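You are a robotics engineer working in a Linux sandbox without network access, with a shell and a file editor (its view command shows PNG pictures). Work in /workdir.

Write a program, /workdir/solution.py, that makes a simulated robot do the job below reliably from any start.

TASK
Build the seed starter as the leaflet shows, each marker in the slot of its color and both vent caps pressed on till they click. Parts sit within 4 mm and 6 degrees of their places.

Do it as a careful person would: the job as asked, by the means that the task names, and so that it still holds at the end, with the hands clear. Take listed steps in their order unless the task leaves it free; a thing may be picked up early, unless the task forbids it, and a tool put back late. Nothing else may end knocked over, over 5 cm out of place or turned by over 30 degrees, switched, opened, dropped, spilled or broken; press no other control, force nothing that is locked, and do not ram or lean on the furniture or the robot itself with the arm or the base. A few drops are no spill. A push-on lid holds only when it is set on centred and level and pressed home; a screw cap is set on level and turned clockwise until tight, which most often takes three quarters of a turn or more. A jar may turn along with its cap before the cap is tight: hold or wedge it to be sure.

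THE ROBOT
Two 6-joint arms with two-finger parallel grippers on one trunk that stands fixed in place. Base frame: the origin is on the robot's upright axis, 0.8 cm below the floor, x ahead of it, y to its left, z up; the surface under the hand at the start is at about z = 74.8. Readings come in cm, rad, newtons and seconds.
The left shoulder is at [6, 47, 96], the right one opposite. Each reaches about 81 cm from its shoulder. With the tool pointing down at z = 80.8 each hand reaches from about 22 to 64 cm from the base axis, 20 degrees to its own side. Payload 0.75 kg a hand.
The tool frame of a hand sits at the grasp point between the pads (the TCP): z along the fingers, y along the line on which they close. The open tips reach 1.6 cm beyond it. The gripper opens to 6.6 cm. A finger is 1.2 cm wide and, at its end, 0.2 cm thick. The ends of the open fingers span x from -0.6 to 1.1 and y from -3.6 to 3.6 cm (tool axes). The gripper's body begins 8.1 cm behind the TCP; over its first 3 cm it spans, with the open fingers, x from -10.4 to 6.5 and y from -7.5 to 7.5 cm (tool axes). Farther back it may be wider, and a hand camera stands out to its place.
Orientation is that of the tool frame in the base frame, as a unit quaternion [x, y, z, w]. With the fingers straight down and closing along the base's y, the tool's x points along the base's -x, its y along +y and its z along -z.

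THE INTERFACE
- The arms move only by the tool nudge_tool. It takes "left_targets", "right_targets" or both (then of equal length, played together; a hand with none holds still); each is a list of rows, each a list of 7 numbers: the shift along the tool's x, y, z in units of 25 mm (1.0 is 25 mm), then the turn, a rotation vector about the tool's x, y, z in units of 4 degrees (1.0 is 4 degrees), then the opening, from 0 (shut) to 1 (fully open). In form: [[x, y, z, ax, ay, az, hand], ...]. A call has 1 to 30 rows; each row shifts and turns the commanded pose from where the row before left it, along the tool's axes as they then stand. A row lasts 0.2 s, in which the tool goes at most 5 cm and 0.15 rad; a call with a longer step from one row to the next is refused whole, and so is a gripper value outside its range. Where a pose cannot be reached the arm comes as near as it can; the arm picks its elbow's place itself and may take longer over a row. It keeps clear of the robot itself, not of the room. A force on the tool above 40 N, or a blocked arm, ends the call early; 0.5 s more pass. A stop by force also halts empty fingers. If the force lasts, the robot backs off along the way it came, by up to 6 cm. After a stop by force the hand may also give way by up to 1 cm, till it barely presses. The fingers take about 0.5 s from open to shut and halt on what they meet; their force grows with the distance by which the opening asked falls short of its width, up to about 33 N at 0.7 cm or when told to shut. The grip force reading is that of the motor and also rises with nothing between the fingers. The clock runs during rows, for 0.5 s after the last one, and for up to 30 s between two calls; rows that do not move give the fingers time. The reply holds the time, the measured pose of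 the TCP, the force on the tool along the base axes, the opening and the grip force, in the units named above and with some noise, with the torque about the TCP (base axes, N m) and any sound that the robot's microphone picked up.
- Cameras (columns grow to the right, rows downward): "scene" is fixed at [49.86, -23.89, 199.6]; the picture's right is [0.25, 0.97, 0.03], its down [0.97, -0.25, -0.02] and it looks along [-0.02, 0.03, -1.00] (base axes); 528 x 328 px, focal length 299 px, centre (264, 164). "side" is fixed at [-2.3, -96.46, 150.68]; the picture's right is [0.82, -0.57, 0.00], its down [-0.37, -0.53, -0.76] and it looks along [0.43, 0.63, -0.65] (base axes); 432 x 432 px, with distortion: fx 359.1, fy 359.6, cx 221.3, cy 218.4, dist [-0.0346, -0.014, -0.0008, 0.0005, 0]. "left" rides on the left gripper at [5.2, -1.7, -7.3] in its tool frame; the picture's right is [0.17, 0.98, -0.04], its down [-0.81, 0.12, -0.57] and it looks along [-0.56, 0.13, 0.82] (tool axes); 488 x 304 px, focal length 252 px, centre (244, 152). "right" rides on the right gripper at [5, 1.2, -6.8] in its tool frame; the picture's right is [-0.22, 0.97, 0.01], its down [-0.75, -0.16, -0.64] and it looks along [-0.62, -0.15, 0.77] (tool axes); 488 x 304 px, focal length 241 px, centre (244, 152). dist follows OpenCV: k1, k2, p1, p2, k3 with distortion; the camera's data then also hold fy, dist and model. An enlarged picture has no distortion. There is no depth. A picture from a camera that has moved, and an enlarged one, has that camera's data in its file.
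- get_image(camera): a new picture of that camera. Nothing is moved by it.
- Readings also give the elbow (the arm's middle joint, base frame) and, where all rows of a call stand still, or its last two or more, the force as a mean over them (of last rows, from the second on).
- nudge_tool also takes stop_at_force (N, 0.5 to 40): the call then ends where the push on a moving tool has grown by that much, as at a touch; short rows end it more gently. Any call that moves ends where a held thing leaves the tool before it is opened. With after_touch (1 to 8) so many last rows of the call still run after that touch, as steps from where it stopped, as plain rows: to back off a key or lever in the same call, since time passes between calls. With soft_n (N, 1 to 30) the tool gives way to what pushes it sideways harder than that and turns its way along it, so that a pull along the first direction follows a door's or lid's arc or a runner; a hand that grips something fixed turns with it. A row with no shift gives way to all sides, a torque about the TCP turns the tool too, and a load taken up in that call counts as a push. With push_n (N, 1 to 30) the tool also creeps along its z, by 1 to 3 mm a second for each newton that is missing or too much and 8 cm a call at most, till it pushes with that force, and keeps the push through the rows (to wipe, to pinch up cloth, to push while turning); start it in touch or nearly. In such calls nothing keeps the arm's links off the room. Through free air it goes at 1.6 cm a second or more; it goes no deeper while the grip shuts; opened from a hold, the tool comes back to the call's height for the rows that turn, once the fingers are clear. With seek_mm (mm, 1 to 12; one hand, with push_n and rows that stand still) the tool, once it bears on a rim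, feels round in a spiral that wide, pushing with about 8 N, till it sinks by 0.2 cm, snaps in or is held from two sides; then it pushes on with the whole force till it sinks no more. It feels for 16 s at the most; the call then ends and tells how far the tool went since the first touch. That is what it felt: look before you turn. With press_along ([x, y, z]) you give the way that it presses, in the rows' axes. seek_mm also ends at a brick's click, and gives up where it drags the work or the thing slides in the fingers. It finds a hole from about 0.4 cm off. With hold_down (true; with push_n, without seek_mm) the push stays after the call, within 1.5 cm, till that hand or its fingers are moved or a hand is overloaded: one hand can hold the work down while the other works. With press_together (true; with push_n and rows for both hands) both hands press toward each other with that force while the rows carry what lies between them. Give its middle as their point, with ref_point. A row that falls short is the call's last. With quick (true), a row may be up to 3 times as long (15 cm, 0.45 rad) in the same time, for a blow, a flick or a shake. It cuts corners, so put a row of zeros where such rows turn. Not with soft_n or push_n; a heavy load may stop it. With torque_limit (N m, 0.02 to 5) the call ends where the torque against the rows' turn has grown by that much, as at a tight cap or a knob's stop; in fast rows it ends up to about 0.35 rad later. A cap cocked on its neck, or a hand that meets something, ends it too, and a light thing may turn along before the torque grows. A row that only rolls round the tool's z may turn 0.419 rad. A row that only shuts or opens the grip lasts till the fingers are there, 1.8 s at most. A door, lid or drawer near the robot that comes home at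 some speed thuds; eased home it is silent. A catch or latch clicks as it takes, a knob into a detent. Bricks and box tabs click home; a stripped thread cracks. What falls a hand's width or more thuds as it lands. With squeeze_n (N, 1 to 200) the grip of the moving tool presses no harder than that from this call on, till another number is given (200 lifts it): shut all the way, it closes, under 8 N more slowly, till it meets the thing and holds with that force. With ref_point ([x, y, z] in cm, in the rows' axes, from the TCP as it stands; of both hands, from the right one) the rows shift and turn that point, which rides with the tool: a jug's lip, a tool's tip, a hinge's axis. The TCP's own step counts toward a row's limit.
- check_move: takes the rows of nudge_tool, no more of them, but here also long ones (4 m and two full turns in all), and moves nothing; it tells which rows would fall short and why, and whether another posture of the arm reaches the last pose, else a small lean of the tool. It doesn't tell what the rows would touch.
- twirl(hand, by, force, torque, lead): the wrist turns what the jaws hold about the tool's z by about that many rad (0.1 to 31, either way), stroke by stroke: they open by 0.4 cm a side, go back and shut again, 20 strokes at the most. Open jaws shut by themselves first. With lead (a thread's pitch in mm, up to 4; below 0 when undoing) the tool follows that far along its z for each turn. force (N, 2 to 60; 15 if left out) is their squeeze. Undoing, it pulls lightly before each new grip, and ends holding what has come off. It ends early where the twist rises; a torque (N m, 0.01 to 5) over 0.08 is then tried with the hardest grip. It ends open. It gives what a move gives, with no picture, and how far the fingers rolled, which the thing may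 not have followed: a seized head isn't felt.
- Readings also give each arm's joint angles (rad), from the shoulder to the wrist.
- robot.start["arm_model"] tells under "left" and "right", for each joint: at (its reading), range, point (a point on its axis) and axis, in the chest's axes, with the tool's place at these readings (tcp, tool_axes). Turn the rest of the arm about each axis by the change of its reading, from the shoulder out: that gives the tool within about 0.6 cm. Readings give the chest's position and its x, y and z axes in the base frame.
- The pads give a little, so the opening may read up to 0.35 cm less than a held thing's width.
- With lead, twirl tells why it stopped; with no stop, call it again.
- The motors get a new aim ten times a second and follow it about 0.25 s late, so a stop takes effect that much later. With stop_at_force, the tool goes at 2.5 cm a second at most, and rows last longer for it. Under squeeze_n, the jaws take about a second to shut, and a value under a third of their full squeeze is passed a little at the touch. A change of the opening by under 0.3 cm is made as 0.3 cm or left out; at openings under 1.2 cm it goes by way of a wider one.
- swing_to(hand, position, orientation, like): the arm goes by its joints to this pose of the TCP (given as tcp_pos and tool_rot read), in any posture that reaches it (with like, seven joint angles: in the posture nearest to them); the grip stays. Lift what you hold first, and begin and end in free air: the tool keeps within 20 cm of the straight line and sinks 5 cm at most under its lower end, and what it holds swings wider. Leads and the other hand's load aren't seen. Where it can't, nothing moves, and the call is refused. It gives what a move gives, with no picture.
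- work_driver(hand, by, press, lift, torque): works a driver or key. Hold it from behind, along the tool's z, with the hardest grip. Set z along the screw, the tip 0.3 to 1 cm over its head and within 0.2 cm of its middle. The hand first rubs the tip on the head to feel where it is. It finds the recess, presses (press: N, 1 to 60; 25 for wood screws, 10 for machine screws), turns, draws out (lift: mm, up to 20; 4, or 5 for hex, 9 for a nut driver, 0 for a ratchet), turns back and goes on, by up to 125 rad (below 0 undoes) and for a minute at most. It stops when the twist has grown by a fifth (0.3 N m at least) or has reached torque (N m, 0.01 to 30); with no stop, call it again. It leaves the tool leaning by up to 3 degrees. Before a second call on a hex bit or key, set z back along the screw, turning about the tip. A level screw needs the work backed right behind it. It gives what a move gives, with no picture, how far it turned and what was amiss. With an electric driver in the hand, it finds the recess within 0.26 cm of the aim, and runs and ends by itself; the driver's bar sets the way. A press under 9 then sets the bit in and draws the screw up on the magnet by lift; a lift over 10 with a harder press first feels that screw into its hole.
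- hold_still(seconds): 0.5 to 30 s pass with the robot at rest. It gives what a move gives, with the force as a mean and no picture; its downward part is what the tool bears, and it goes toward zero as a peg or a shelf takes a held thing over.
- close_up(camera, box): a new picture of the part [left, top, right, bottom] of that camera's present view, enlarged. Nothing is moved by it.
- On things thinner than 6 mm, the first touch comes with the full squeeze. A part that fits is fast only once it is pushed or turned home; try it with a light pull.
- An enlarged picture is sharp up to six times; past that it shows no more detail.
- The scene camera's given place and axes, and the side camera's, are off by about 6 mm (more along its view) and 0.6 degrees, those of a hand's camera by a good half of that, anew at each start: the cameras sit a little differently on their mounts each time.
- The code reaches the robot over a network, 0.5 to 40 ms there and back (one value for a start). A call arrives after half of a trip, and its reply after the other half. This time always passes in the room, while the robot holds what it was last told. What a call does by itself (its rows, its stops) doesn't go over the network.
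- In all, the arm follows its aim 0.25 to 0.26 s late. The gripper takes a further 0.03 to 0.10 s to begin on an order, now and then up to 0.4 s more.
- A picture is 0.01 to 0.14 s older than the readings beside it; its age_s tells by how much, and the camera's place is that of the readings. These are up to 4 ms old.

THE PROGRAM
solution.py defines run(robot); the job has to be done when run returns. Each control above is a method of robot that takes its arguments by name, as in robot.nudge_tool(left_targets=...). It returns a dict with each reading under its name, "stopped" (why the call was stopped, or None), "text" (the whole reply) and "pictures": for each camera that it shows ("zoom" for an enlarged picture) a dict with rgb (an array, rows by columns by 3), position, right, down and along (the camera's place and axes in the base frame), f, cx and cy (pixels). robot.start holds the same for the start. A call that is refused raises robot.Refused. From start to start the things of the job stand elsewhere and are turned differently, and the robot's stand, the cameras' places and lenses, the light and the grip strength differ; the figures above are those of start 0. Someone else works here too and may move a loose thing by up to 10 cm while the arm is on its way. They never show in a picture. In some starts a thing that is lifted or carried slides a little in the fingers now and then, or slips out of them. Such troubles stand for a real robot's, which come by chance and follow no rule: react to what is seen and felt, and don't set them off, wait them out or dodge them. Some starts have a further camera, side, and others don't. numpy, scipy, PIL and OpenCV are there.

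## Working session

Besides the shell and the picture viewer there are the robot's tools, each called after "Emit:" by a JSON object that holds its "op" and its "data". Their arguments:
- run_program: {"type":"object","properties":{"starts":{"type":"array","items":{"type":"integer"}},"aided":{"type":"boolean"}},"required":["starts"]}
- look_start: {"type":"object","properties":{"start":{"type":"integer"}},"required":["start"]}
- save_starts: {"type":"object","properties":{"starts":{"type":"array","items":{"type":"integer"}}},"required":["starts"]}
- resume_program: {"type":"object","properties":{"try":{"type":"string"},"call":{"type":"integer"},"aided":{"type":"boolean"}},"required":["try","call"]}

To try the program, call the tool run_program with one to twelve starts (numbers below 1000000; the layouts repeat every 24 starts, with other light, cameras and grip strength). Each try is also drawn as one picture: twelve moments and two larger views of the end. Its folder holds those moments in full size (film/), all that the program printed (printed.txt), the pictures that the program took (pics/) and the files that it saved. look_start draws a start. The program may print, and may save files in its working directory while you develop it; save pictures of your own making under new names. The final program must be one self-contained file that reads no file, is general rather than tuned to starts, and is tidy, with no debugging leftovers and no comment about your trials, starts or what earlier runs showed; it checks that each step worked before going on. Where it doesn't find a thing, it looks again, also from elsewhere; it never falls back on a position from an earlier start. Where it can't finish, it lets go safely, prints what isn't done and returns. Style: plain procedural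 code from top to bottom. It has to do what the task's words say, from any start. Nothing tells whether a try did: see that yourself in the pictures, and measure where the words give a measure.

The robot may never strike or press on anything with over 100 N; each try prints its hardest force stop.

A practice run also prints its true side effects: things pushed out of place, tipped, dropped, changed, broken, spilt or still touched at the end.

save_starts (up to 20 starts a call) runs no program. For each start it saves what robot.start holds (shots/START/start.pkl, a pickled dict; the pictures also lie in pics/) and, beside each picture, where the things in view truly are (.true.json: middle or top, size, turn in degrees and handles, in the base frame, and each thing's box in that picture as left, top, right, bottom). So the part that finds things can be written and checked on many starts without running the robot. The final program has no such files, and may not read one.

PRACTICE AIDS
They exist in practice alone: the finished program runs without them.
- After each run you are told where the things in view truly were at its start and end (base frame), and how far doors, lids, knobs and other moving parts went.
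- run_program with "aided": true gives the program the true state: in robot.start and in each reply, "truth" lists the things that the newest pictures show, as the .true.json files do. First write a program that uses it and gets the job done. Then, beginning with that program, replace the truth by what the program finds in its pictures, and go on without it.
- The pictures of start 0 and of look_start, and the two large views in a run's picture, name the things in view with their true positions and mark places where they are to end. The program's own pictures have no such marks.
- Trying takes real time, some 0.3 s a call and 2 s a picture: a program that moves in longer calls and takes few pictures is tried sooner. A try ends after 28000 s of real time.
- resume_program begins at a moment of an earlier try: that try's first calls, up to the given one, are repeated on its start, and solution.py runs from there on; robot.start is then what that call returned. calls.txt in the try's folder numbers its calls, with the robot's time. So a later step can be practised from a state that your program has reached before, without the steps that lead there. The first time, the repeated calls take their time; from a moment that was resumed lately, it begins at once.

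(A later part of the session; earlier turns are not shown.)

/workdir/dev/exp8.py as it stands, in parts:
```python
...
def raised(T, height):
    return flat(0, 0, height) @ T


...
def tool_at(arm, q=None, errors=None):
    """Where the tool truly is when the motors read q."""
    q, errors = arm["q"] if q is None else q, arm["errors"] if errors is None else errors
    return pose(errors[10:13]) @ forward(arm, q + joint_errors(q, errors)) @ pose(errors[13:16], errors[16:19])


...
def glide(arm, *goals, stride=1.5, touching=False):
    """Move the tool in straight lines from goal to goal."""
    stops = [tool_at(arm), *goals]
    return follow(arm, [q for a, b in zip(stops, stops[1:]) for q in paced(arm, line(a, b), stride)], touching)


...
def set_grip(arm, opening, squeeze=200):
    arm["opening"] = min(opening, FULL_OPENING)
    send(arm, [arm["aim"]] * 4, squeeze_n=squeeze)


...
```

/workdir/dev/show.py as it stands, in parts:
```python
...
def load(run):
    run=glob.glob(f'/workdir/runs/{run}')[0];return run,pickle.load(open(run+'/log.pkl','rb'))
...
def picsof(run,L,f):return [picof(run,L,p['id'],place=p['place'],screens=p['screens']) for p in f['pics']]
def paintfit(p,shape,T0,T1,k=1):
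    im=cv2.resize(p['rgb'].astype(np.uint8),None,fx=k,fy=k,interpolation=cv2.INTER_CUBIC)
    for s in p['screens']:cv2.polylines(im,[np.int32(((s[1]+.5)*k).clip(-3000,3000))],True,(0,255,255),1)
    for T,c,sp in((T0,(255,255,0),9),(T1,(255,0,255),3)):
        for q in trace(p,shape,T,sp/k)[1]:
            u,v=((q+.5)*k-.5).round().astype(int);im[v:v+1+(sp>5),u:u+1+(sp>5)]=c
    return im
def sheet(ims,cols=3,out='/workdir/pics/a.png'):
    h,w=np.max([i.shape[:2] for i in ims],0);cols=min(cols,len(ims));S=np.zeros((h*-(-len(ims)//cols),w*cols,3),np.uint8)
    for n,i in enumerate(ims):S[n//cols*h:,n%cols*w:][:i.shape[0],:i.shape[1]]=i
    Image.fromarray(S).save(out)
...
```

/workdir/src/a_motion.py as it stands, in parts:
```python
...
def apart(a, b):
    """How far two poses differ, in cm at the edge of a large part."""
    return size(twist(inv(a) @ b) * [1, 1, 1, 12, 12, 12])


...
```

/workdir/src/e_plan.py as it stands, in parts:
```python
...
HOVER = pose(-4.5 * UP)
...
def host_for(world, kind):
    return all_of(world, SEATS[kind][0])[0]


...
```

```bash
cd /workdir && cat src/e_plan.py
```

```text
# ---------------------------------------------------------------- planning grips and paths

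# For each kind of part, in the leaflet's order: what takes it, where, at what height, and how deep it goes in.
SEATS = {
    "leg": ("reservoir", SOCKETS, 0.3, 1.5), "deck": ("reservoir", [(0, 0)], 4.35, 1.2),
    "pot": ("deck", HOLES, -3.87, 4.37), "marker": ("deck", SLOTS, 0.5, 1.18),
    "dome": ("deck", [(0, 0)], 0.5, 0.6), "cap": ("dome", RINGS, 7.25, 0.8),
}
APPROACH = {kind: (MARKER_HEIGHT if kind == "dome" else seat[3]) + 2 for kind, seat in SEATS.items()}
# A pot is held so far down that it has to be let go a little above its seat.
DROP = {"pot": 1.0}
PINCH = np.array([0.3, 0.0, 0.9])
HOVER = pose(-4.5 * UP)
KNUCKLES = np.array([(0, 2.3, -9), (0, -2.3, -9)])
RELAY_COST = 2.0
MAP_CORNER, MAP_CELLS, CELL = np.array([-30.0, -100.0]), (650, 950), 0.2
HAND_BODY = np.array([(x, y, -7.9) for x in (-1.9, 0, 1.9) for y in np.linspace(-7.5, 7.5, 9)]
                     + [(x, y, z) for x, z in ((-11, -13), (-10.5, -9.6), (-8.5, -9.6), (-6.5, -9.6), (-4, -9.6)) for y in (-2.3, 0, 2.3)]
                     + [(x, y, z) for x in (4, 6.2) for y in (-2.5, 0, 2.5) for z in (-6.8, -9)]
                     + [(x, y, z) for x in (-2.6, 0, 2.6) for y in (-5, -2.5, 0, 2.5, 5) for z in (-5.5,)]
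                     + [(x, y, z) for x in (-3, 3) for y in (-3, 3) for z in (-14, -20)])


# Where the pads pinch a part to lift it or to slide it, the turn of the hand, the width between the pads, a drawback.
CROSSWISE, BY_THE_TIPS = np.pi / 2, 1.5
HOLDS = {
    "leg": [((0, 0, 3.25), 0, 1.4, 0), ((0, 0, 3.65), 0, 1.4, BY_THE_TIPS), ((0, 0, 4.6), 0, 0.84, 5)],
    "pot": [((0, 0, 4.6), 0, 4.9, 0), ((0, 0, 5.4), 0, 5.0, 0.7), ((0, 0, 5.75), 0, 5.0, BY_THE_TIPS)],
    "cap": [((0, 0, 1.0), 0, 3.1, 0), ((0, 0, 0.95), 0, 3.1, BY_THE_TIPS)],
    "marker": [((0, 0, 4.6), 0, 0.3, 0)],
    "deck": [((0, 0, 1.55), 0, 0.8, 0), ((0, 0, 1.55), CROSSWISE, 5.0, 0.6)],
    "dome": [((0, 0, 8.3), 0, 1.5, 0), ((0, 0, 8.3), CROSSWISE, 4.3, 0.5)],
}
# A marker that lies flat is taken by the edges of its head, with the very ends of the fingers.
BY_THE_EDGES = ((0, 0, 4.6), CROSSWISE, 3.0, 0)
TOW_HOLDS = {
    "reservoir": [((x, 9.1, 1.9), 0, 0.6, abs(x) / 25) for x in (-9, -4.5, 0, 4.5, 9)]
    + [((12.6, y, 1.9), CROSSWISE, 0.6, abs(y) / 25) for y in (-6.5, 0, 6.5)],
    "deck": HOLDS["deck"] + [((x, y, 1.55), yaw, width, 0.3) for x, y in SLOTS[:3] for yaw, width in ((0, 1.0), (CROSSWISE, 1.9))],
    "dome": HOLDS["dome"] + [((*RINGS[0], 8.2), yaw, 2.2, 0.6) for yaw in np.arange(0, 6.2, 0.52)],
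}


def pose_of(thing):
    return pose_of(thing["host"]) @ thing["seat"] if thing.get("host") else thing["pose"]


def put(thing, T):
    """Note where a thing is; whatever it is built into goes with it."""
    if thing.get("host"):
        put(thing["host"], T @ inv(thing["seat"]))
    else:
        thing["pose"] = T


def all_of(world, *kinds):
    return [thing for thing in world["things"] if thing["kind"] in kinds]


def loose(world, *kinds):
    return [thing for thing in all_of(world, *kinds) if not thing.get("host")]


def host_for(world, kind):
    return all_of(world, SEATS[kind][0])[0]


def seat_poses(world, kind):
    _, places, height, _ = SEATS[kind]
    return [sized(world, flat(x, y, height)) for x, y in places]


def open_seats(world, kind):
    filled = [thing["number"] for thing in all_of(world, kind) if thing.get("host")]
    return [number for number in range(len(SEATS[kind][1])) if number not in filled]


def is_lying(thing):
    return tilt_of(pose_of(thing)) > 0.8


def suits(thing, number):
    return thing["kind"] != "marker" or thing["colour"] == COLOURS[number]


def symmetries(kind):
    return swivel(np.arange(24) * np.pi / 12 if kind in ("leg", "pot", "cap") else np.array([0, np.pi]))


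def grips_for(world, thing, sliding=False):
    """Ways to hold a part. Each lists tool poses in the part's frame that are alike by the part's symmetry."""
    kind, lying = thing["kind"], is_lying(thing)
    leans = np.arange(-5, 11 if sliding else 7) if kind in LARGE else np.arange(-7, 14) if lying else np.r_[-6:7, 7:9.1:0.5]
    leans = np.r_[-21:-8, leans, 14:22] if tilt_of(thing["pose"]) > 1.75 else leans
    best_view = {"leg": 0.3, "marker": 0.2, "cap": 0.2}.get(kind, 0.1)
    holds = [BY_THE_EDGES] if lying and kind == "marker" else (TOW_HOLDS if sliding else HOLDS)[kind]
    grips = []
    for (point, yaw, width, drawback), lean in itertools.product(holds, leans / 8):
        grip = hand_pose(np.multiply(point, world["scale"]), yaw, lean) @ pose(-PINCH - 0.4 * (drawback >= BY_THE_TIPS) * UP)
        if holds == [BY_THE_EDGES]:
            grip[1, 3] += np.sign(lean) * (0.03 - (np.sign(lean) * carry(grip, finger_points(0))[:, 1]).max())
        blind = kind in ("leg", "marker") and lean < 0
        slant = (2.5 if sliding or lying or kind in AMOUNTS else 6) * (lean - best_view) ** 2
        grips.append({"poses": symmetries(kind) @ grip, "width": width * world["scale"], "cost": drawback + blind + min(slant, 5)})
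    return grips


def map_cells(points):
    return ((points[..., :2] - MAP_CORNER) / CELL).round().astype(np.int32).clip(0, np.array(MAP_CELLS, np.int32) - 1)


def map_value(grid, points):
    cells = map_cells(points)
    return grid[cells[..., 0], cells[..., 1]]


def paint(grid, corners, value):
    return cv2.fillConvexPoly(grid, cv2.convexHull(map_cells(corners)[:, ::-1].copy()), float(value))


def widened(grid, reach):
    return cv2.dilate(grid, cv2.getStructuringElement(cv2.MORPH_ELLIPSE, (2 * round(reach / CELL) + 1,) * 2))


def lumps_of(world, thing):
    return [carry(pose_of(thing), lump * world["scale"]) for lump in LUMPS[thing["kind"]]]


def footprint(world):
    return np.vstack([lump for thing in world["things"] for lump in lumps_of(world, thing)])


def map_room(world, leaflet):
    """Heights of what is fixed. The hands stay near the robot and the part of the table on which things have stood."""
    corners = np.vstack([world["corners"], footprint(world)])
    trunk = block(20, 59, [83.5], x=-5)
    room = paint(np.full(MAP_CELLS, world["table"], np.float32), trunk, 83.5)
    if leaflet is not None:
        a, b, c, _ = cv2.boxPoints(cv2.minAreaRect(np.float32(leaflet[:, :2])))
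        back = max([unit(b - a), unit(a - b), unit(c - b), unit(b - c)], key=lambda way: way[0])
        depth = (np.moveaxis(np.indices(MAP_CELLS), 0, -1) * CELL + MAP_CORNER) @ back - (leaflet[:, :2] @ back).min()
        sheet = paint(np.zeros(MAP_CELLS, np.uint8), np.vstack([leaflet[:, :2], leaflet[:, :2] + 25 * back]), 1)
        room += np.float32(sheet * np.clip(1.2 * depth, 0, 25))
    open_air = paint(np.ones(MAP_CELLS, np.uint8), np.vstack([corners, trunk]), 0)
    room[cv2.distanceTransform(open_air, cv2.DIST_L2, 3) * CELL > 10] = 130
    world["room"] = room


def height_maps(world, without=None):
    """Heights of everything, widened a little for the fingers, and more and more for the hand."""
    heights = np.zeros(MAP_CELLS, np.float32)
    lumps = [lump for thing in world["things"] if thing is not without for lump in lumps_of(world, thing)]
    for lump in sorted(lumps, key=lambda lump: lump[:, 2].max()):
        paint(heights, lump, lump[:, 2].max())
    return [widened(np.maximum(heights, world["room"]), reach) for reach in (0.2, 0.7, 1.4)]


def headroom(heights, poses, points):
    points = carry_all(poses, points)
    return (points[..., 2] - map_value(heights, points)).min(-1)


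def finger_points(opening):
    shares = np.array([0, 0.12, 0.25, 0.4, 0.6, 0.8, 1])[:, None, None]
    return np.vstack([((1 - shares) * part["corners"][:4] + shares * part["corners"][4:]).reshape(-1, 3) for part in finger_shape(opening)])


def trunk_room(poses):
    """How far the hand is above the margin that the robot keeps around its trunk."""
    knuckles = carry_all(poses, KNUCKLES)
    return np.where(knuckles[..., 0] < 22.6, knuckles[..., 2] - 92, np.inf).min(-1)


def shortfall(arm, poses):
    """How far an arm stays from tool poses that it cannot take."""
    return apart(poses, tool_at(arm, np.clip(angles_for(arm, poses, LOWEST[2]), LOWEST, HIGHEST))) + np.clip(-trunk_room(poses), 0, None)


def strain(arm, poses):
    """How awkward tool poses are for an arm; endless where it cannot take them."""
    q = angles_for(arm, poses)
    room = np.minimum(q - LOWEST, HIGHEST - q)
    cost = 6 * (np.clip(0.35 - room, 0, None) ** 2).sum(-1) + 0.05 * q[..., 3] ** 2 + 0.02 * q[..., 5] ** 2 + 1.5 * burden(q)[..., 3] ** 2
    return np.where((room.min(-1) < 0) | (trunk_room(poses) < 0), np.inf, cost)


def failed_near(arm, poses, radius):
    """Whether something went wrong before at about these tool poses."""
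    return np.any([apart(T, poses) < radius for T in arm["failures"][-6:]], axis=0)


def hand_cost(arm, maps, poses, opening, lift):
    """Cost of working at these tool poses with the jaws so far open, and of lifting from them."""
    cost = np.maximum.reduce([strain(arm, poses), strain(arm, poses @ HOVER), strain(arm, raised(poses, lift))])
    cost += 8 * poses[..., 2, 1] ** 2
    able = np.isfinite(cost)
    if able.any():
        fingers, body = finger_points(min(opening, FULL_OPENING)), np.vstack([HAND_BODY, carry(HOVER, HAND_BODY)])
        clear = (headroom(maps[0], poses[able], fingers) > 0.05) & (headroom(maps[2], poses[able], body) > 0.5)
        tight = (headroom(maps[1], poses[able], fingers) < 0.05) * 0.5 + (headroom(maps[2], poses[able], fingers) < 0.05) * 0.15
        cost[able] += np.where(clear, tight, np.inf) + 0.6 * failed_near(arm, poses[able], 4)
    return cost


def cost_table(world, maps, grips, places, slack, lift):
    """Costs by place, arm, grip and pose of that grip."""
    return np.stack([np.stack([hand_cost(arm, maps, np.array(places)[:, None] @ grip["poses"], grip["width"] + slack, lift)
                               + grip["cost"] / 2 for grip in grips], 1) for arm in world["arms"]], 1)


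def best_transfer(world, thing, grips, start, end, place):
    """The cheapest arm and grip for taking a thing to a place, given the cost tables of both ends."""
    total = start.min(-1) + end.min(-1)
    a, g = np.unravel_index(total.argmin(), total.shape)
    return {"cost": total[a, g], "thing": thing, "arm": world["arms"][a], "grip": grips[g]["poses"][start[a, g].argmin()],
            "width": grips[g]["width"], "place": place}


def free_spots(world, thing, maps):
    """Poses in which a thing can rest on the table with room around it: standing, and lying if it lies now."""
    kind, spots = thing["kind"], []
    vacant = (maps[2] < world["table"] + 0.2) & (world["top"] > 0)
    for rest in RESTS[kind] if is_lying(thing) else [np.eye(4)]:
        half = abs(carry(rest, LUMPS[kind][0])).max(0) * world["scale"] + 0.8 * (kind not in LARGE)
        x, y, yaw = np.meshgrid(np.arange(20, 70, 2.5), np.arange(-70, 60, 2.5), np.arange(0, 6.2, 0.52) if np.ptp(half[:2]) > 0.5 else 0)
        feet = flat(x.ravel(), y.ravel(), world["table"], yaw.ravel())
        under = carry_all(feet, np.array([(u, v, 0) for u in np.linspace(-1, 1, 13) for v in np.linspace(-1, 1, 9)]) * half)
        spots += list(feet[map_value(vacant, under).all(-1)] @ sized(world, rest))
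    return np.reshape(spots, (-1, 4, 4))


def plan_relay(world, thing, place, coming=()):
    """Plan to set a small thing on a free spot from which some arm can take it to the place, past the things to come."""
    maps, grips = height_maps(world, thing), grips_for(world, thing)
    later = height_maps(dict(world, things=[*world["things"], *coming]), thing)
    spots = free_spots(world, thing, later)
    if not len(spots):
        return None
    way = size((spots - pose_of(thing))[:, :2, 3]) + size((spots - place)[:, :2, 3])
    nearest = np.argsort(way + 25 * tilt_of(spots))[:400]
    start = cost_table(world, maps, grips, [pose_of(thing)], 1.8, 3)[0]
    end = cost_table(world, maps, grips, [place], 0.8, APPROACH[thing["kind"]])[0].min(-1)
    between = cost_table(world, later, grips, spots[nearest], 1.8, 3)
    total = 0.6 * (start.min(-1) + between.min(-1)).min((1, 2)) + (end + between.min(-1)).min((1, 2)) + way[nearest] / 60
    plan = best_transfer(world, thing, grips, start, between[total.argmin()], spots[nearest[total.argmin()]])
    return dict(plan, cost=total.min()) if np.isfinite(total.min()) else None


def plan_slide(world, thing, cost_at):
    """Plan to slide a large part to where cost_at is low, and name the small things in the way. None if it had better stay."""
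    half = np.vstack(LUMPS[thing["kind"]]).max(0)[:2] * world["scale"]
    x, y, yaw = np.meshgrid(np.r_[-16:5, -0.5, 0.5] * 1.5, np.r_[-12:13, -0.5, 0.5] * 1.5, np.r_[-7:8, -0.5, 0.5] * 0.2)
    moves = np.c_[x.ravel(), y.ravel(), yaw.ravel()]
    ways = np.r_[thing["pose"][:2, 3], yaw_of(thing["pose"])] + np.linspace(0, 1, 9)[:, None] * moves[:, None]
    ways = flat(ways[..., 0], ways[..., 1], world["table"], ways[..., 2])
    jutting = sum(~map_value(world["top"], carry_all(ways[:, -1], block(*half - inset, [0]))).all(-1) for inset in (1.5, 2.5, 3.5, 4.2))
    able = ~moves.any(1) | (jutting < 4)
    ways, cost = ways[able], (size(moves * [1, 1, 15]) / 25 + moves.any(1) * 2 + jutting)[able]
    others, backward, blocks = [other for other in loose(world, *LUMPS) if other is not thing], inv(ways), []
    for other in others:
        beyond = abs(carry_all(backward, lumps_of(world, other)[0])[..., :2]) - half + 1
        gaps = size(beyond.clip(0)).min(-1) - 1
        blocks.append(gaps.min(1) < min(1.3 if other["kind"] in AMOUNTS else 0.8, gaps[0, 0] - 0.1))
        cost += np.where(blocks[-1], RELAY_COST if other["kind"] in AMOUNTS and can_take(world, other) else np.inf, 0)
    able = np.isfinite(cost)
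    cost[able] += cost_at(ways[able, -1])
    grips = grips_for(world, thing, sliding=True)
    for index in np.argsort(cost)[:min(able.sum(), 100)]:
        if np.allclose(ways[index, 0], ways[index, -1]):
            break
        staying = [other for other, blocked in zip(others, blocks) if not blocked[index]]
        table = cost_table(world, height_maps(dict(world, things=staying)), grips, ways[index], 1.8, 1).max(0)
        a, g, k = np.unravel_index(table.argmin(), table.shape)
        if table.min() < 2.5:
            return {"thing": thing, "arm": world["arms"][a], "grip": grips[g]["poses"][k], "width": grips[g]["width"],
                    "way": ways[index], "blocking": [other for other, blocked in zip(others, blocks) if blocked[index]]}
    return None


def can_take(world, thing, coming=()):
    maps = height_maps(dict(world, things=[*world["things"], *coming]), thing)
    return cost_table(world, maps, grips_for(world, thing), [pose_of(thing)], 1.8, 3).min() < (2.5 if coming else np.inf)


def seating_costs(world, kind, grips, places):
    """How awkward it would be to set a part at these places, by arm and grip, with nothing in the way."""
    costs = np.zeros(places.shape[:-2] + (2, len(grips)))
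    for (a, arm), (g, grip) in itertools.product(enumerate(world["arms"]), enumerate(grips)):
        if kind in AMOUNTS:
            x, y, z = np.moveaxis(places[..., None, :3, 3], -1, 0)
            poses = flat(x, y, z, np.arctan2(y - arm["shoulder"][1], x - arm["shoulder"][0])) @ grip["poses"][0]
        else:
            poses = places[..., None, :, :] @ grip["poses"]
        costs[..., a, g] = np.maximum(strain(arm, poses), strain(arm, raised(poses, APPROACH[kind]))).min(-1) + grip["cost"] / 2
    return costs


def building_cost(world, sites):
    """How hard the rest of the job would be with the reservoir at each of these sites."""
    total, frames = np.zeros(len(sites)), {"reservoir": sites}
    for kind, (host, *_) in SEATS.items():
        seats, things = frames[host][:, None] @ seat_poses(world, kind), [thing for thing in loose(world, kind) if not is_lying(thing)]
        frames[kind], costs = seats[:, 0], np.zeros((len(sites), len(things), seats.shape[1]))
        if not things:
            continue
        grips = grips_for(world, things[0])
        ends = seating_costs(world, kind, grips, flat(1, 0, 0) @ seats)
        for row, thing in enumerate(things):
            start = cost_table(world, height_maps(world, thing), grips, [thing["pose"]], 1.8, 3)[0].min(-1)
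            nearest = np.argmin([size(arm["shoulder"] - thing["pose"][:3, 3]) for arm in world["arms"]])
            detour = 2 * (ends[:, :, nearest].min(2) + RELAY_COST) if kind in LARGE else 2 * ends.min((2, 3)) + RELAY_COST
            costs[:, row] = np.minimum((ends + start).min((2, 3)), np.inf if kind == "marker" else detour).clip(0, 40)
            costs[:, row, [not suits(thing, number) for number in range(seats.shape[1])]] = 99
        total += [table[linear_sum_assignment(table)].sum() for table in costs]
    return total


def clear_for(world, slide, site):
    """Plan to move a small thing that is in the way of a slide, or that the finished build would put out of reach. Else the slide."""
    track = [dict(slide["thing"], pose=T) for T in slide["way"]] if slide else []
    for thing in loose(world, *AMOUNTS):
        build = {"kind": "dome" if thing["kind"] == "cap" else "deck", "pose": raised(site, 5.5 * world["scale"])}
        blocking = slide and any(thing is other for other in slide["blocking"])
        if blocking or not can_take(world, thing, [build]):
            relay = plan_relay(world, thing, raised(site, 8), track + [build])
            if relay:
                return relay
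    return None if slide and slide["blocking"] else slide


def plan_site(world):
    """Plan the next move that brings the reservoir and the parts within good reach. None when they are."""
    reservoir = all_of(world, "reservoir")[0]
    slide = plan_slide(world, reservoir, lambda sites: building_cost(world, sites))
    return clear_for(world, slide, slide["way"][-1] if slide else reservoir["pose"])


def plan_transfers(world, thing):
    """The best plan for taking a thing straight to each of the open seats of its kind."""
    kind, maps, grips = thing["kind"], height_maps(world, thing), grips_for(world, thing)
    numbers = open_seats(world, kind)
    places = [raised(pose_of(host_for(world, kind)) @ seat_poses(world, kind)[number], DROP.get(kind, 0)) for number in numbers]
    start = cost_table(world, maps, grips, [thing["pose"]], 1.8, 3)[0]
    ends = cost_table(world, maps, grips, places, 0.8, APPROACH[kind])
    return [dict(best_transfer(world, thing, grips, start, end, place), number=number) for number, end, place in zip(numbers, ends, places)]


def plan_detour(world, direct):
    """A first move that makes an awkward transfer easier, or None."""
    thing, place = direct["thing"], direct["place"]
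    if thing["kind"] in LARGE and thing["pose"][2, 3] < world["table"] + 0.8:
        maps, grips = height_maps(world, thing), grips_for(world, thing)
        end = cost_table(world, maps, grips, [place], 0.8, APPROACH[thing["kind"]])[0].min(-1)
        slide = plan_slide(world, thing, lambda poses: (cost_table(world, maps, grips, poses, 1.8, 3).min(-1) + end).min((1, 2)).clip(0, 40))
        return slide and clear_for(world, slide, all_of(world, "reservoir")[0]["pose"])
    relay = (thing["kind"] != "marker" or is_lying(thing)) and plan_relay(world, thing, place)
    return relay if relay and relay["cost"] + RELAY_COST < direct["cost"] else None


def plan_among(world, things):
    """Plan the next move toward building one of these parts in. The awkward ones go first, while there is most room."""
    plans = [plan_transfers(world, thing) for thing in things]
    costs = [[min(plan["cost"], 2 * RELAY_COST) if suits(plan["thing"], plan["number"]) else 99 for plan in row] for row in plans]
    matched = [plans[row][column] for row, column in zip(*linear_sum_assignment(costs)) if costs[row][column] < 99] if plans else []
    for plan in sorted(matched, key=lambda plan: (plan["cost"] < 1.5 * RELAY_COST and plan["arm"]["parked"], -plan["cost"])):
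        detour = plan["cost"] > 1.5 * RELAY_COST and plan_detour(world, plan)
        if detour or np.isfinite(plan["cost"]):
            return detour or plan
    return None


def plan_next(world, kind):
    """Plan the next move for this kind of part. What has fallen or is left on the build comes first, unless it is hemmed in."""
    things = loose(world, kind)
    strays = [thing for thing in things if thing["pose"][2, 3] > world["table"] + 3.5 or thing.get("fallen")]
    return plan_among(world, strays) or (len(strays) < len(things) and plan_among(world, things))
```

```bash
cd /workdir && cat src/g_look.py
```

```text
# ---------------------------------------------------------------- looking

AMOUNTS = {"leg": 4, "pot": 6, "cap": 2}
LARGE = ("reservoir", "deck", "dome")


def close_up(world, camera, picture, pixel, zoom):
    span = np.array(picture["rgb"].shape[1::-1]) / zoom
    corner = np.clip(pixel - span / 2, 0, span * (zoom - 1))
    reply = world["robot"].close_up(camera=camera, box=[*corner.tolist(), *(corner + span).tolist()])
    return dict(make_picture(reply["pictures"]["zoom"]), place=picture["place"])


def overview(world):
    """A sharp picture of the whole table from above, with both arms out of the way."""
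    for arm in world["arms"]:
        park(world, arm)
    scene = world["scene"]
    zoom = DOTS * (scene["place"][2, 3] - world["table"]) / scene["f"]
    stride = 0.98 * np.array(scene["rgb"].shape[1::-1]) / zoom
    ground = np.insert(CORNER + np.mgrid[2:EXTENT[0] - 6:2, 2:EXTENT[1] - 2:2].reshape(2, -1).T, 2, world["table"], axis=1)
    pixels = project(scene, ground)
    pixels = pixels[within(scene, pixels, 0)]
    cells = np.unique((pixels - pixels.min(0)) // stride, axis=0)
    view = top_view([close_up(world, "scene", scene, pixels.min(0) + (cell + 0.5) * stride, zoom) for cell in cells], world["table"])
    world["wood"] = view["wood"]
    return view


def built_on(world, host):
    """Everything that is built into a part, directly or not."""
    return [thing for child in world["things"] if child.get("host") is host for thing in [child] + built_on(world, child)]


def showing(world, thing):
    """The shape of what shows of a part that is in its seat."""
    sunk = SEATS[thing["kind"]][3] if thing["kind"] in ("leg", "pot", "marker") else 0
    return above(shape_of(world, thing), sunk * world["scale"])


def pot_rims(world, host):
    """The tops of the pots that are in a part, which sit true enough to go by."""
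    return [part for pot in all_of(world, "pot") if pot.get("host") is host for part in moved(shape_of(world, pot)[1:], pot["seat"])]


def with_pots(world, host):
    return shape_of(world, host) + pot_rims(world, host)


def hide_built(world, picture, host):
    for thing in built_on(world, host):
        if thing["kind"] != "pot":
            hide(picture, showing(world, thing), pose_of(thing))


def forget(world, thing):
    world["things"] = [other for other in world["things"] if other is not thing]


def keep_above_table(world, thing):
    thing["pose"] = raised(thing["pose"], max(0, world["table"] - lumps_of(world, thing)[0][:, 2].min()))


def uncovered(world, view, things=None):
    mask = np.zeros(view["rgb"].shape[:2], np.uint8)
    for thing in world["things"] if things is None else things:
        mask |= covered(view, [np.vstack(LUMPS[thing["kind"]]) * world["scale"]], pose_of(thing))
    return cv2.dilate(mask, np.ones((5, 5))) == 0


def recheck(world, view, thing, radius=0.8):
    """Look from above for a thing near where it is believed to be."""
    T = pose_of(thing)
    upright = thing["kind"] not in LARGE and tilt_of(T) < 0.5
    view = dict(view, screens=list(view["screens"]))
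    if radius < 2:
        hide_built(world, view, thing)
    found = locate_best(view, with_pots(world, thing), T, (radius, radius, 0.002, 0.002, 0.002, 0.002 if upright else radius / 8), (0, radius),
                        turns=(0.0,) if upright else np.arange(-2 * round(radius), 2 * round(radius) + 1) * 0.03, pivot=pose(T[:3, 3]))
    if found["share"] > 0.45:
        put(thing, found["pose"])
    return found["share"] > 0.45


def find_stack(world, view):
    """Look for what has been built so far by its topmost large part. Tells whether it is seen."""
    stack = [thing for thing in all_of(world, *LARGE) if thing.get("host") or built_on(world, thing)]
    top = max(stack, key=lambda thing: LARGE.index(thing["kind"]), default=None)
    return not top or recheck(world, view, top) or bool(view["screens"]) or recheck(world, view, top, 3) or recheck(world, view, top, 12)


def review(world, view):
    """Bring the places of the known things up to date and forget those that do not show. Gives those that may only be hidden."""
    for thing in loose(world, *LARGE):
        found = thing.get("fallen") and find_fallen(world, view, thing)
        if found:
            thing["pose"] = found["pose"]
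            keep_above_table(world, thing)
            hide(view, shape_of(world, thing), thing["pose"])
        elif thing.get("fallen") or not (built_on(world, thing) or recheck(world, view, thing)):
            forget(world, thing)
    world["stack seen"] = find_stack(world, view)
    view["screens"] = []
    gone = [thing for thing in loose(world, *AMOUNTS) if thing.get("fallen") or not recheck(world, view, thing)]
    for thing in gone:
        forget(world, thing)
    shown = np.uint8(uncovered(world, view))
    return [dict(thing, score=0.7) for thing in gone
            if not thing.get("fallen") and cv2.mean(shown, covered(view, lumps_of(world, thing), np.eye(4)))[0] < 0.75]


def find_strays(world, view, free, kinds, image, radius):
    """Look for small things where they may have fallen: on top of others and in the open seats."""
    finds, free = [], free & uncovered(world, view, all_of(world, "pot", "cap"))
    for perch in all_of(world, *LARGE) if "pot" not in kinds else ():
        if not any(thing["kind"] in LARGE for thing in built_on(world, perch)):
            lump = lumps_of(world, perch)[0]
            finds += find_small(world, view, (covered(view, [lump], np.eye(4)) > 0) & (free | (perch["kind"] == "dome")), image, kinds, radius, lump[:, 2].max())
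    if "pot" in kinds:
        finds = find_by_paint(world, view, free, {"kind": "pot"})
    for kind in kinds:
        for host, number in itertools.product(all_of(world, SEATS[kind][0]), open_seats(world, kind)):
            T = pose_of(host) @ seat_poses(world, kind)[number]
            if locate([view], showing(world, {"kind": kind})[kind == "pot":], T, (0.15, 0.15, 0.05, 0.002, 0.002, 0.002))["share"] > 0.65:
                finds.append({"kind": kind, "pose": T, "score": 0.8 if kind == "pot" else 0.7, "fallen": True})
    return finds


def middle_of(world, thing):
    return pose_of(thing) @ pose(LUMPS[thing["kind"]][0][:, 2].max() * 0.6 * world["scale"] * UP)


def survey_small(world, view, free, hidden, kinds, image, radius):
    """Look for missing things of these kinds. They may be hidden where they were; a place where a hand has looked in vain counts for less."""
    finds = [thing for thing in hidden if thing["kind"] in kinds]
    lacking = [kind for kind in kinds if len(all_of(world, kind)) < AMOUNTS[kind]]
    astray = [kind for kind in lacking if kind in world["dropped"] or (kind == "pot" and world["paints"])]
    finds += find_small(world, view, free & uncovered(world, view), image, lacking, radius) if lacking else []
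    finds += find_strays(world, view, free, astray, image, radius) if astray else []
    for found in sorted(finds, key=lambda found: -found["score"] * 0.6 ** sum(size((found["pose"] - T)[:3, 3]) < 1.5 for T in world["vacant"])):
        known = [project(view, middle_of(world, thing)[:3, 3]) for thing in all_of(world, found["kind"]) + [found]]
        if len(known) <= AMOUNTS[found["kind"]] and all(size(pixel - known[-1]) > 1.2 * radius * DOTS for pixel in known[:-1]):
            world["things"].append(found)


def markers_of(world, colour):
    return [marker for marker in all_of(world, "marker") if marker["colour"] == colour]


def survey_markers(world, view, free):
    """Note what looks like a lying marker. If one of those that should still be in the rack is missing, find the rack anew."""
    for colour in COLOURS if world["paints"] else ():
        finds = find_by_paint(world, view, free & uncovered(world, view, loose(world, "pot")), {"kind": "marker", "colour": colour})
        if finds:
            for marker in filter(is_lying, markers_of(world, colour)):
                forget(world, marker)
            world["things"].append(max(finds, key=lambda found: found["score"]))
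    colours, racks = world["racked"], all_of(world, "rack")
    if not all(markers_of(world, colour) for colour in colours):
        others = [thing for thing in world["things"] if thing["kind"] != "rack" and thing.get("colour") not in colours]
        yaws = [yaw_of(racks[0]["pose"])] if racks and len(colours) < 3 else np.arange(0, np.pi, 0.025)
        found = find_rack(world, view, free & uncovered(world, view, others), colours, yaws)
        if found:
            world["things"] = others + [{"kind": "rack", "pose": found[0]}] + [
                {"kind": "marker", "colour": colour, "pose": found[0] @ sized(world, flat((holder - 2.5) * RACK_PITCH, 0, RACK_FLOOR))}
                for colour, holder in found[1].items()]


def find_missing(world, view, hidden=()):
    """Look for all things whose places are not known. Gives the corners of the leaflet, among whose drawings nothing is sought."""
    for kind in LARGE:
        if not all_of(world, kind):
            found = find_dome(world, view, uncovered(world, view)) if kind == "dome" else find_frame(world, view, {"kind": kind})
            if found:
                world["things"].append({"kind": kind, "pose": found["pose"]})
    free = view["table"].copy()
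    leaflet = find_leaflet(world, view, free & uncovered(world, view))
    if leaflet is not None:
        free &= covered(view, [leaflet], np.eye(4)) == 0
    free &= (cv2.blur(np.float32(view["plain"]), (121, 121)) > 0.2) | ~uncovered(world, view, all_of(world, *LARGE))
    survey_small(world, view, free, hidden, ["pot"], view["clay"], 2.5)
    survey_markers(world, view, free)
    survey_small(world, view, free, hidden, ["leg", "cap"], view["pale"], 1.2)
    return leaflet


def survey(world, view):
    """Look everything over from above."""
    map_room(world, find_missing(world, view, review(world, view)))


def look_around(world, kind):
    """Look from elsewhere, with the hands' cameras over one part of the table after another, until a loose part of this kind shows clearly."""
    for arm, heading, reach in itertools.product(world["arms"], (0.9, 0.2), (34, 47, 60)):
        doubtful = loose(world, kind)
        if any(thing.get("score", 1) > 0.5 for thing in doubtful):
            return
        T = flat(*arm["shoulder"][:2], world["table"] + 26, -heading * np.sign(arm["shoulder"][1])) @ hand_pose((reach, 0, 0), 0)
        arm["opening"] = FULL_OPENING
        if headroom(height_maps(world)[2], T, hand_points(world, arm)) > 3 and travel(world, arm, T):
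            view = top_view(look(world, arm), world["table"], least_score=0.5)
            view["hue"] += world["wood"] - view["wood"]
            for thing in doubtful:
                forget(world, thing)
            find_missing(world, view, doubtful)


def look_down(world, arm, point):
    """An enlarged picture by the scene camera around a point at which this arm works."""
    scene = world["scene"]
    picture = close_up(world, "scene", scene, project(scene, point), len(scene["rgb"]) * size(point - scene["place"][:3, 3]) / scene["f"] / 36)
    elbow = pose(arm["shoulder"]) @ swivel(arm["q"][0]) @ swivel(arm["q"][1], 1) @ pose(arm["links"][0] * UP)
    hide(picture, [piece(block(3.5, 3.5, [-arm["links"][0], 4]), None)], elbow)
    hide(picture, [piece(block(3.5, 3.5, [-4, arm["links"][1] + 4]), None)], elbow @ swivel(arm["q"][2], 1))
    hide(picture, [piece(HAND_BODY, None)] + finger_shape(arm["width"], 7.5), tool_at(arm))
    return picture


def mount_camera(arm):
    """Learn how the camera sits on the hand from where the fingers show in its picture."""
    data = arm["robot"].start["pictures"][arm["side"]]
    picture = make_picture(dict(data, rgb=np.maximum(data["rgb"], 0.55 * np.percentile(data["rgb"], 80))))
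    arm["bracket"] = picture["place"] = inv(forward(arm, arm["q"])) @ picture["read"]
    finds = [fit([picture], finger_shape(arm["width"]), pose(shift), (0.4, 0.4, 0.4, 0.006, 0.006, 0.006), (12, 6, 3, 2), np.eye(4))
             for shift in itertools.product((-0.5, 0, 0.5), repeat=3)]
    arm["mount"] = inv(max(finds, key=lambda found: found["count"] * found["share"])["pose"]) @ arm["bracket"]
    arm["view"] = dict(picture, place=arm["mount"])


def look(world, arm, detail=None):
    """A picture by a hand's camera and, around a point of interest, an enlarged one."""
    pictures = [make_picture(world["robot"].get_image(camera=arm["side"])["pictures"][arm["side"]])]
    arm["q"] = inverse(arm, pictures[0]["read"] @ inv(arm["bracket"]))
    pictures[0]["place"] = tool_at(arm) @ arm["mount"]
    if detail is not None:
        pictures.append(close_up(world, arm["side"], pictures[0], project(pictures[0], detail), 2.5))
    for picture in pictures:
        hide(picture, finger_shape(jaw_width(arm), 7.5), tool_at(arm))
    return pictures
```

```bash
cd /workdir && cp -r src bak/src11 && ./ed <<'E'
ed('i','''slid["count"] * slid["share"] > 1.4 * found["count"] * found["share"] else found''','''slid["count"] * slid["share"] > gain * found["count"] * found["share"] else found''',
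'''        found = slid if''','''        gain = 1.15 if arm["load"]["kind"] == "pot" else 1.4
        found = slid if''',
'''the load is noted where it was held."""''','''the load is noted where it was held. Jaws that are hemmed in are eased upward first."""''',
'''    set_grip(arm, width + 1.2)
    glide(arm, tool_at(arm) @ HOVER)''','''    for _ in range(3):
        set_grip(arm, width + 1.2)
        if arm["width"] > arm["opening"] - 0.3:
            break
        set_grip(arm, arm["width"])
        glide(arm, raised(tool_at(arm), 1))
    glide(arm, tool_at(arm) @ HOVER)''',
'''    host, misses = host_for(world, kind), 0''','''    host, hold, misses = host_for(world, kind), arm["hold"], 0''',
'''        if met_marker:
''','''        if met_marker or (kind == "pot" and apart(hold, arm["hold"]) > 3):
''')
E
./mk; awk '$1>=640' runs/049_start113/trace.txt | grep -n "PICK dome" ; W=140 ./t 049_113 'PICK dome' 100 | grep -v "recheck"; cat dev/domeoff.py
```

```text
67:785 PICK dome right [58. -9.] lean 0.38 w 1.44 to 0
629 PICK dome right [70 -32] lean .50 w 1.44 to 0
631 fit#540 spot .98 141 [-.07 -.08 -.11] [-.3 .3 0]
633 fit#541 spot .88 98 [0 .05 .01] [-.1 0 .1]
635 picked width 1.45
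637 fit#542 load .92 76 [-.03 .04 .04] [.2 .3 .1]
639 fit#545 SLID .74 51 [-.05 -.05 -.67] [-.5 .6 .9]
643 fit#547 load .77 79 [.04 .02 -.02] [.1 -.2 -.2]
643 fit#549 seat_through_dome .47 56 [-.06 -.05 0] [0 0 0]
648 pecks 3 bite [.08 -.1 -.5] [-4 -6 -1]
654 pecks 4 bite [.27 -.03 .07] [-4 -6 4]
655 TEXT the right : [-.13, -.18, -.4]
656 felt [.73 -.01 .28 0 -.06 0] [3 4 2]
657 TEXT the right : [.03, .09, -.08]
658 felt [1.27 -.14 .23 -.01 -.09 0] [2 4 3]
661 fit#551 SLID .71 50 [-.91 -.03 .31] [-.6 5.1 1.2]
663 fit#552 load .83 71 [.04 .03 -.03] [.3 -.1 -.1]
667 fit#555 load .79 63 [0 -.01 0] [0 0 -.1]
667 fit#557 seat_through_dome .58 56 [0 -.11 .02] [0 0 0]
672 pecks 3 bite [.12 0 -.38] [-4 -6 -1]
678 pecks 4 bite [.54 .01 .16] [-5 -6 4]
679 TEXT the right : [.02, .29, -.1]
680 felt [1.1 .04 .67 0 -.04 .01] [2 3 2]
683 fit#558 load .79 45 [-.47 -.04 .08] [-.2 3.3 -.6]
685 fit#560 load .71 42 [-.04 -.01 .02] [0 .1 -.2]
689 fit#563 load .79 44 [-.01 .01 -.01] [.1 .1 0]
689 fit#565 seat_through_dome .59 47 [.02 -.02 -.01] [0 0 0]
694 pecks 3 bite [.14 .06 -.46] [-3 -5 1]
699 pecks 3 bite [.3 .09 -.16] [-5 -6 5]
700 TEXT the right : [-.06, -.04, -.11]
701 felt [.63 0 .34 -.01 -.05 .01] [0 0 1]
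704 fit#566 load .82 55 [-.3 .06 .05] [.5 1.9 .2]
706 fit#568 load .81 54 [-.01 0 0] [0 0 -.1]
710 fit#571 load .71 45 [.01 0 -.01] [0 0 .1]
710 fit#573 seat_through_dome .58 44 [.04 .04 0] [0 0 0]
714 pecks 2 bite [.05 .05 -.45] [-4 -5 1]
720 pecks 4 bite [.33 .04 .11] [-5 -7 5]
721 TEXT the right : [.02, .05, -.4]
722 felt [.64 -.07 .28 -.01 -.04 0] [0 0 1]
723 TEXT the right : [.13, .2, -.09]
724 felt [1.38 -.2 .25 -.02 -.08 -.01] [2 2 2]
727 fit#575 SLID .70 55 [-.67 .04 .34] [.1 2.7 -.4]
729 fit#577 SLID .71 60 [.09 .11 -.14] [1.2 .7 1]
733 fit#579 load .77 57 [.03 -.03 .02] [-.2 -.3 -.4]
733 fit#581 seat_through_dome .60 25 [.03 -.04 .01] [0 0 0]
737 pecks 2 bite [.28 .02 -.31] [-3 -3 1]
742 pecks 3 bite [.38 -.04 .13] [-4 -5 5]
743 TEXT the right : [-.08, -.18, -.43]
744 felt [.67 -.03 .31 0 -.06 -.01] [2 4 0]
745 TEXT the right : [.08, .16, -.07]
746 felt [1.25 -.1 .26 0 -.09 0] [2 3 1]
749 fit#582 load .85 103 [-.5 .01 .18] [.1 3.3 -1]
751 fit#584 load .75 70 [-.01 -.02 .01] [-.1 0 0]
755 fit#587 load .86 96 [-.02 0 0] [0 .1 -.1]
755 fit#589 seat_through_dome .59 19 [.02 -.07 0] [0 0 0]
760 pecks 3 bite [.15 -.08 -.41] [-5 -5 2]
764 fit#591 SLID .86 94 [-1.02 .08 .19] [.6 7.3 -2.3]
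764 place FAILED
766 fit#592 load .69 91 [.03 -.05 .03] [-.4 -.2 0]
769 set 1.61 [0 0 2]
772 set_down ok
783 SURVEY 22 dome(58,-9)
785 fit#598 spot_host .78 256 [-.06 -.09 .09] [-.1 -.1 .3]
785 PICK dome right [58 -9] lean .38 w 1.44 to 0
787 fit#599 spot .81 100 [.01 -.02 -.04] [-.1 .1 0]
789 fit#600 spot .78 92 [-.05 0 .03] [-.1 .1 -.1]
791 picked width 1.45
793 fit#601 load .78 74 [-.01 .07 .04] [.4 .3 .2]
795 fit#603 load .78 56 [.05 -.01 0] [-.1 -.4 .1]
799 fit#606 load .75 43 [-.11 0 0] [0 .8 .4]
799 fit#608 seat_through_dome .59 87 [-.05 .05 -.01] [0 0 0]
805 pecks 4 bite [.14 -.07 -.43] [-4 -7 -1]
809 pecks 2 bite [.19 .01 -.16] [-4 -7 2]
810 TEXT the right : [-.28, .01, -.12]
811 felt [.73 .26 -.03 0 -.04 .02] [1 2 2]
812 fit#609 load .76 71 [-.26 -.03 .07] [-.2 1.9 0]
812 fit#611 seat_through_dome .25 57 [.11 0 .02] [0 0 0]
812 seated [.44 .19 .01 -.01 -.01 .02]
816 fit#612 confirm .92 131 [-.16 -.02 -.04] [-.1 .3 -1]
816 confirm .92 [.31 .2 -.01] .01
816 place ok
827 SURVEY 22
827 PICK cap right [32 -14] lean .50 w 2.97 to 1
829 fit#616 spot .60 28 [.15 .15 .03] [0 0 0]
831 fit#617 spot .90 37 [-.14 -.02 .17] [0 -.1 0]
833 picked width 2.84
835 fit#618 load .91 32 [.04 .03 .02] [.2 -.5 0]
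"""offset of the held dome from its seat at the last look before it goes down"""
import sys,glob;sys.path.insert(0,'/workdir/dev')
from show import *
for d in sorted(sum([glob.glob('/workdir/runs/%s_start*'%p) for p in sys.argv[1:]],[])):
    try:L=pickle.load(open(d+'/log.pkl','rb'))
    except Exception:continue
    F=L['fits'];ks=[k for k,f in enumerate(F) if f['who']=='seat_through_dome']
    if not ks:continue
    k=ks[0];m=twist(inv(F[k]['r']['pose'])@F[k-2]['r']['pose']);M=inv(F[k]['r']['pose'])@F[k-2]['r']['pose'];c=F[k]['at'];side=L['log'][c-1]['kw']['camera']
    print(d[-12:],m[:3].round(2),'tilt',M[:2,2].round(3),'yaw %.3f'%((yaw_of(M)+1.57)%np.pi-1.57),'corr',twist(inv(F[k]['T'])@F[k]['r']['pose'])[:2].round(2),'F',L['log'][c]['r'][side+'_force'][2],[L['log'][j]['r'][side+'_width'] for j in (c-2,c)])
```

```bash
cd /workdir && python3 - <<'E'
import sys; sys.path.insert(0,'dev')
from show import *
run,L=load('049_start113')
ims=[]
for n in (547,563,587,609):
    f=L['fits'][n];p=picsof(run,L,f)[0]
    ims.append(paintfit(p,f['shape'],f['T'],f['r']['pose'],2))
sheet(ims,2)
E
```

```text
(no output)
```

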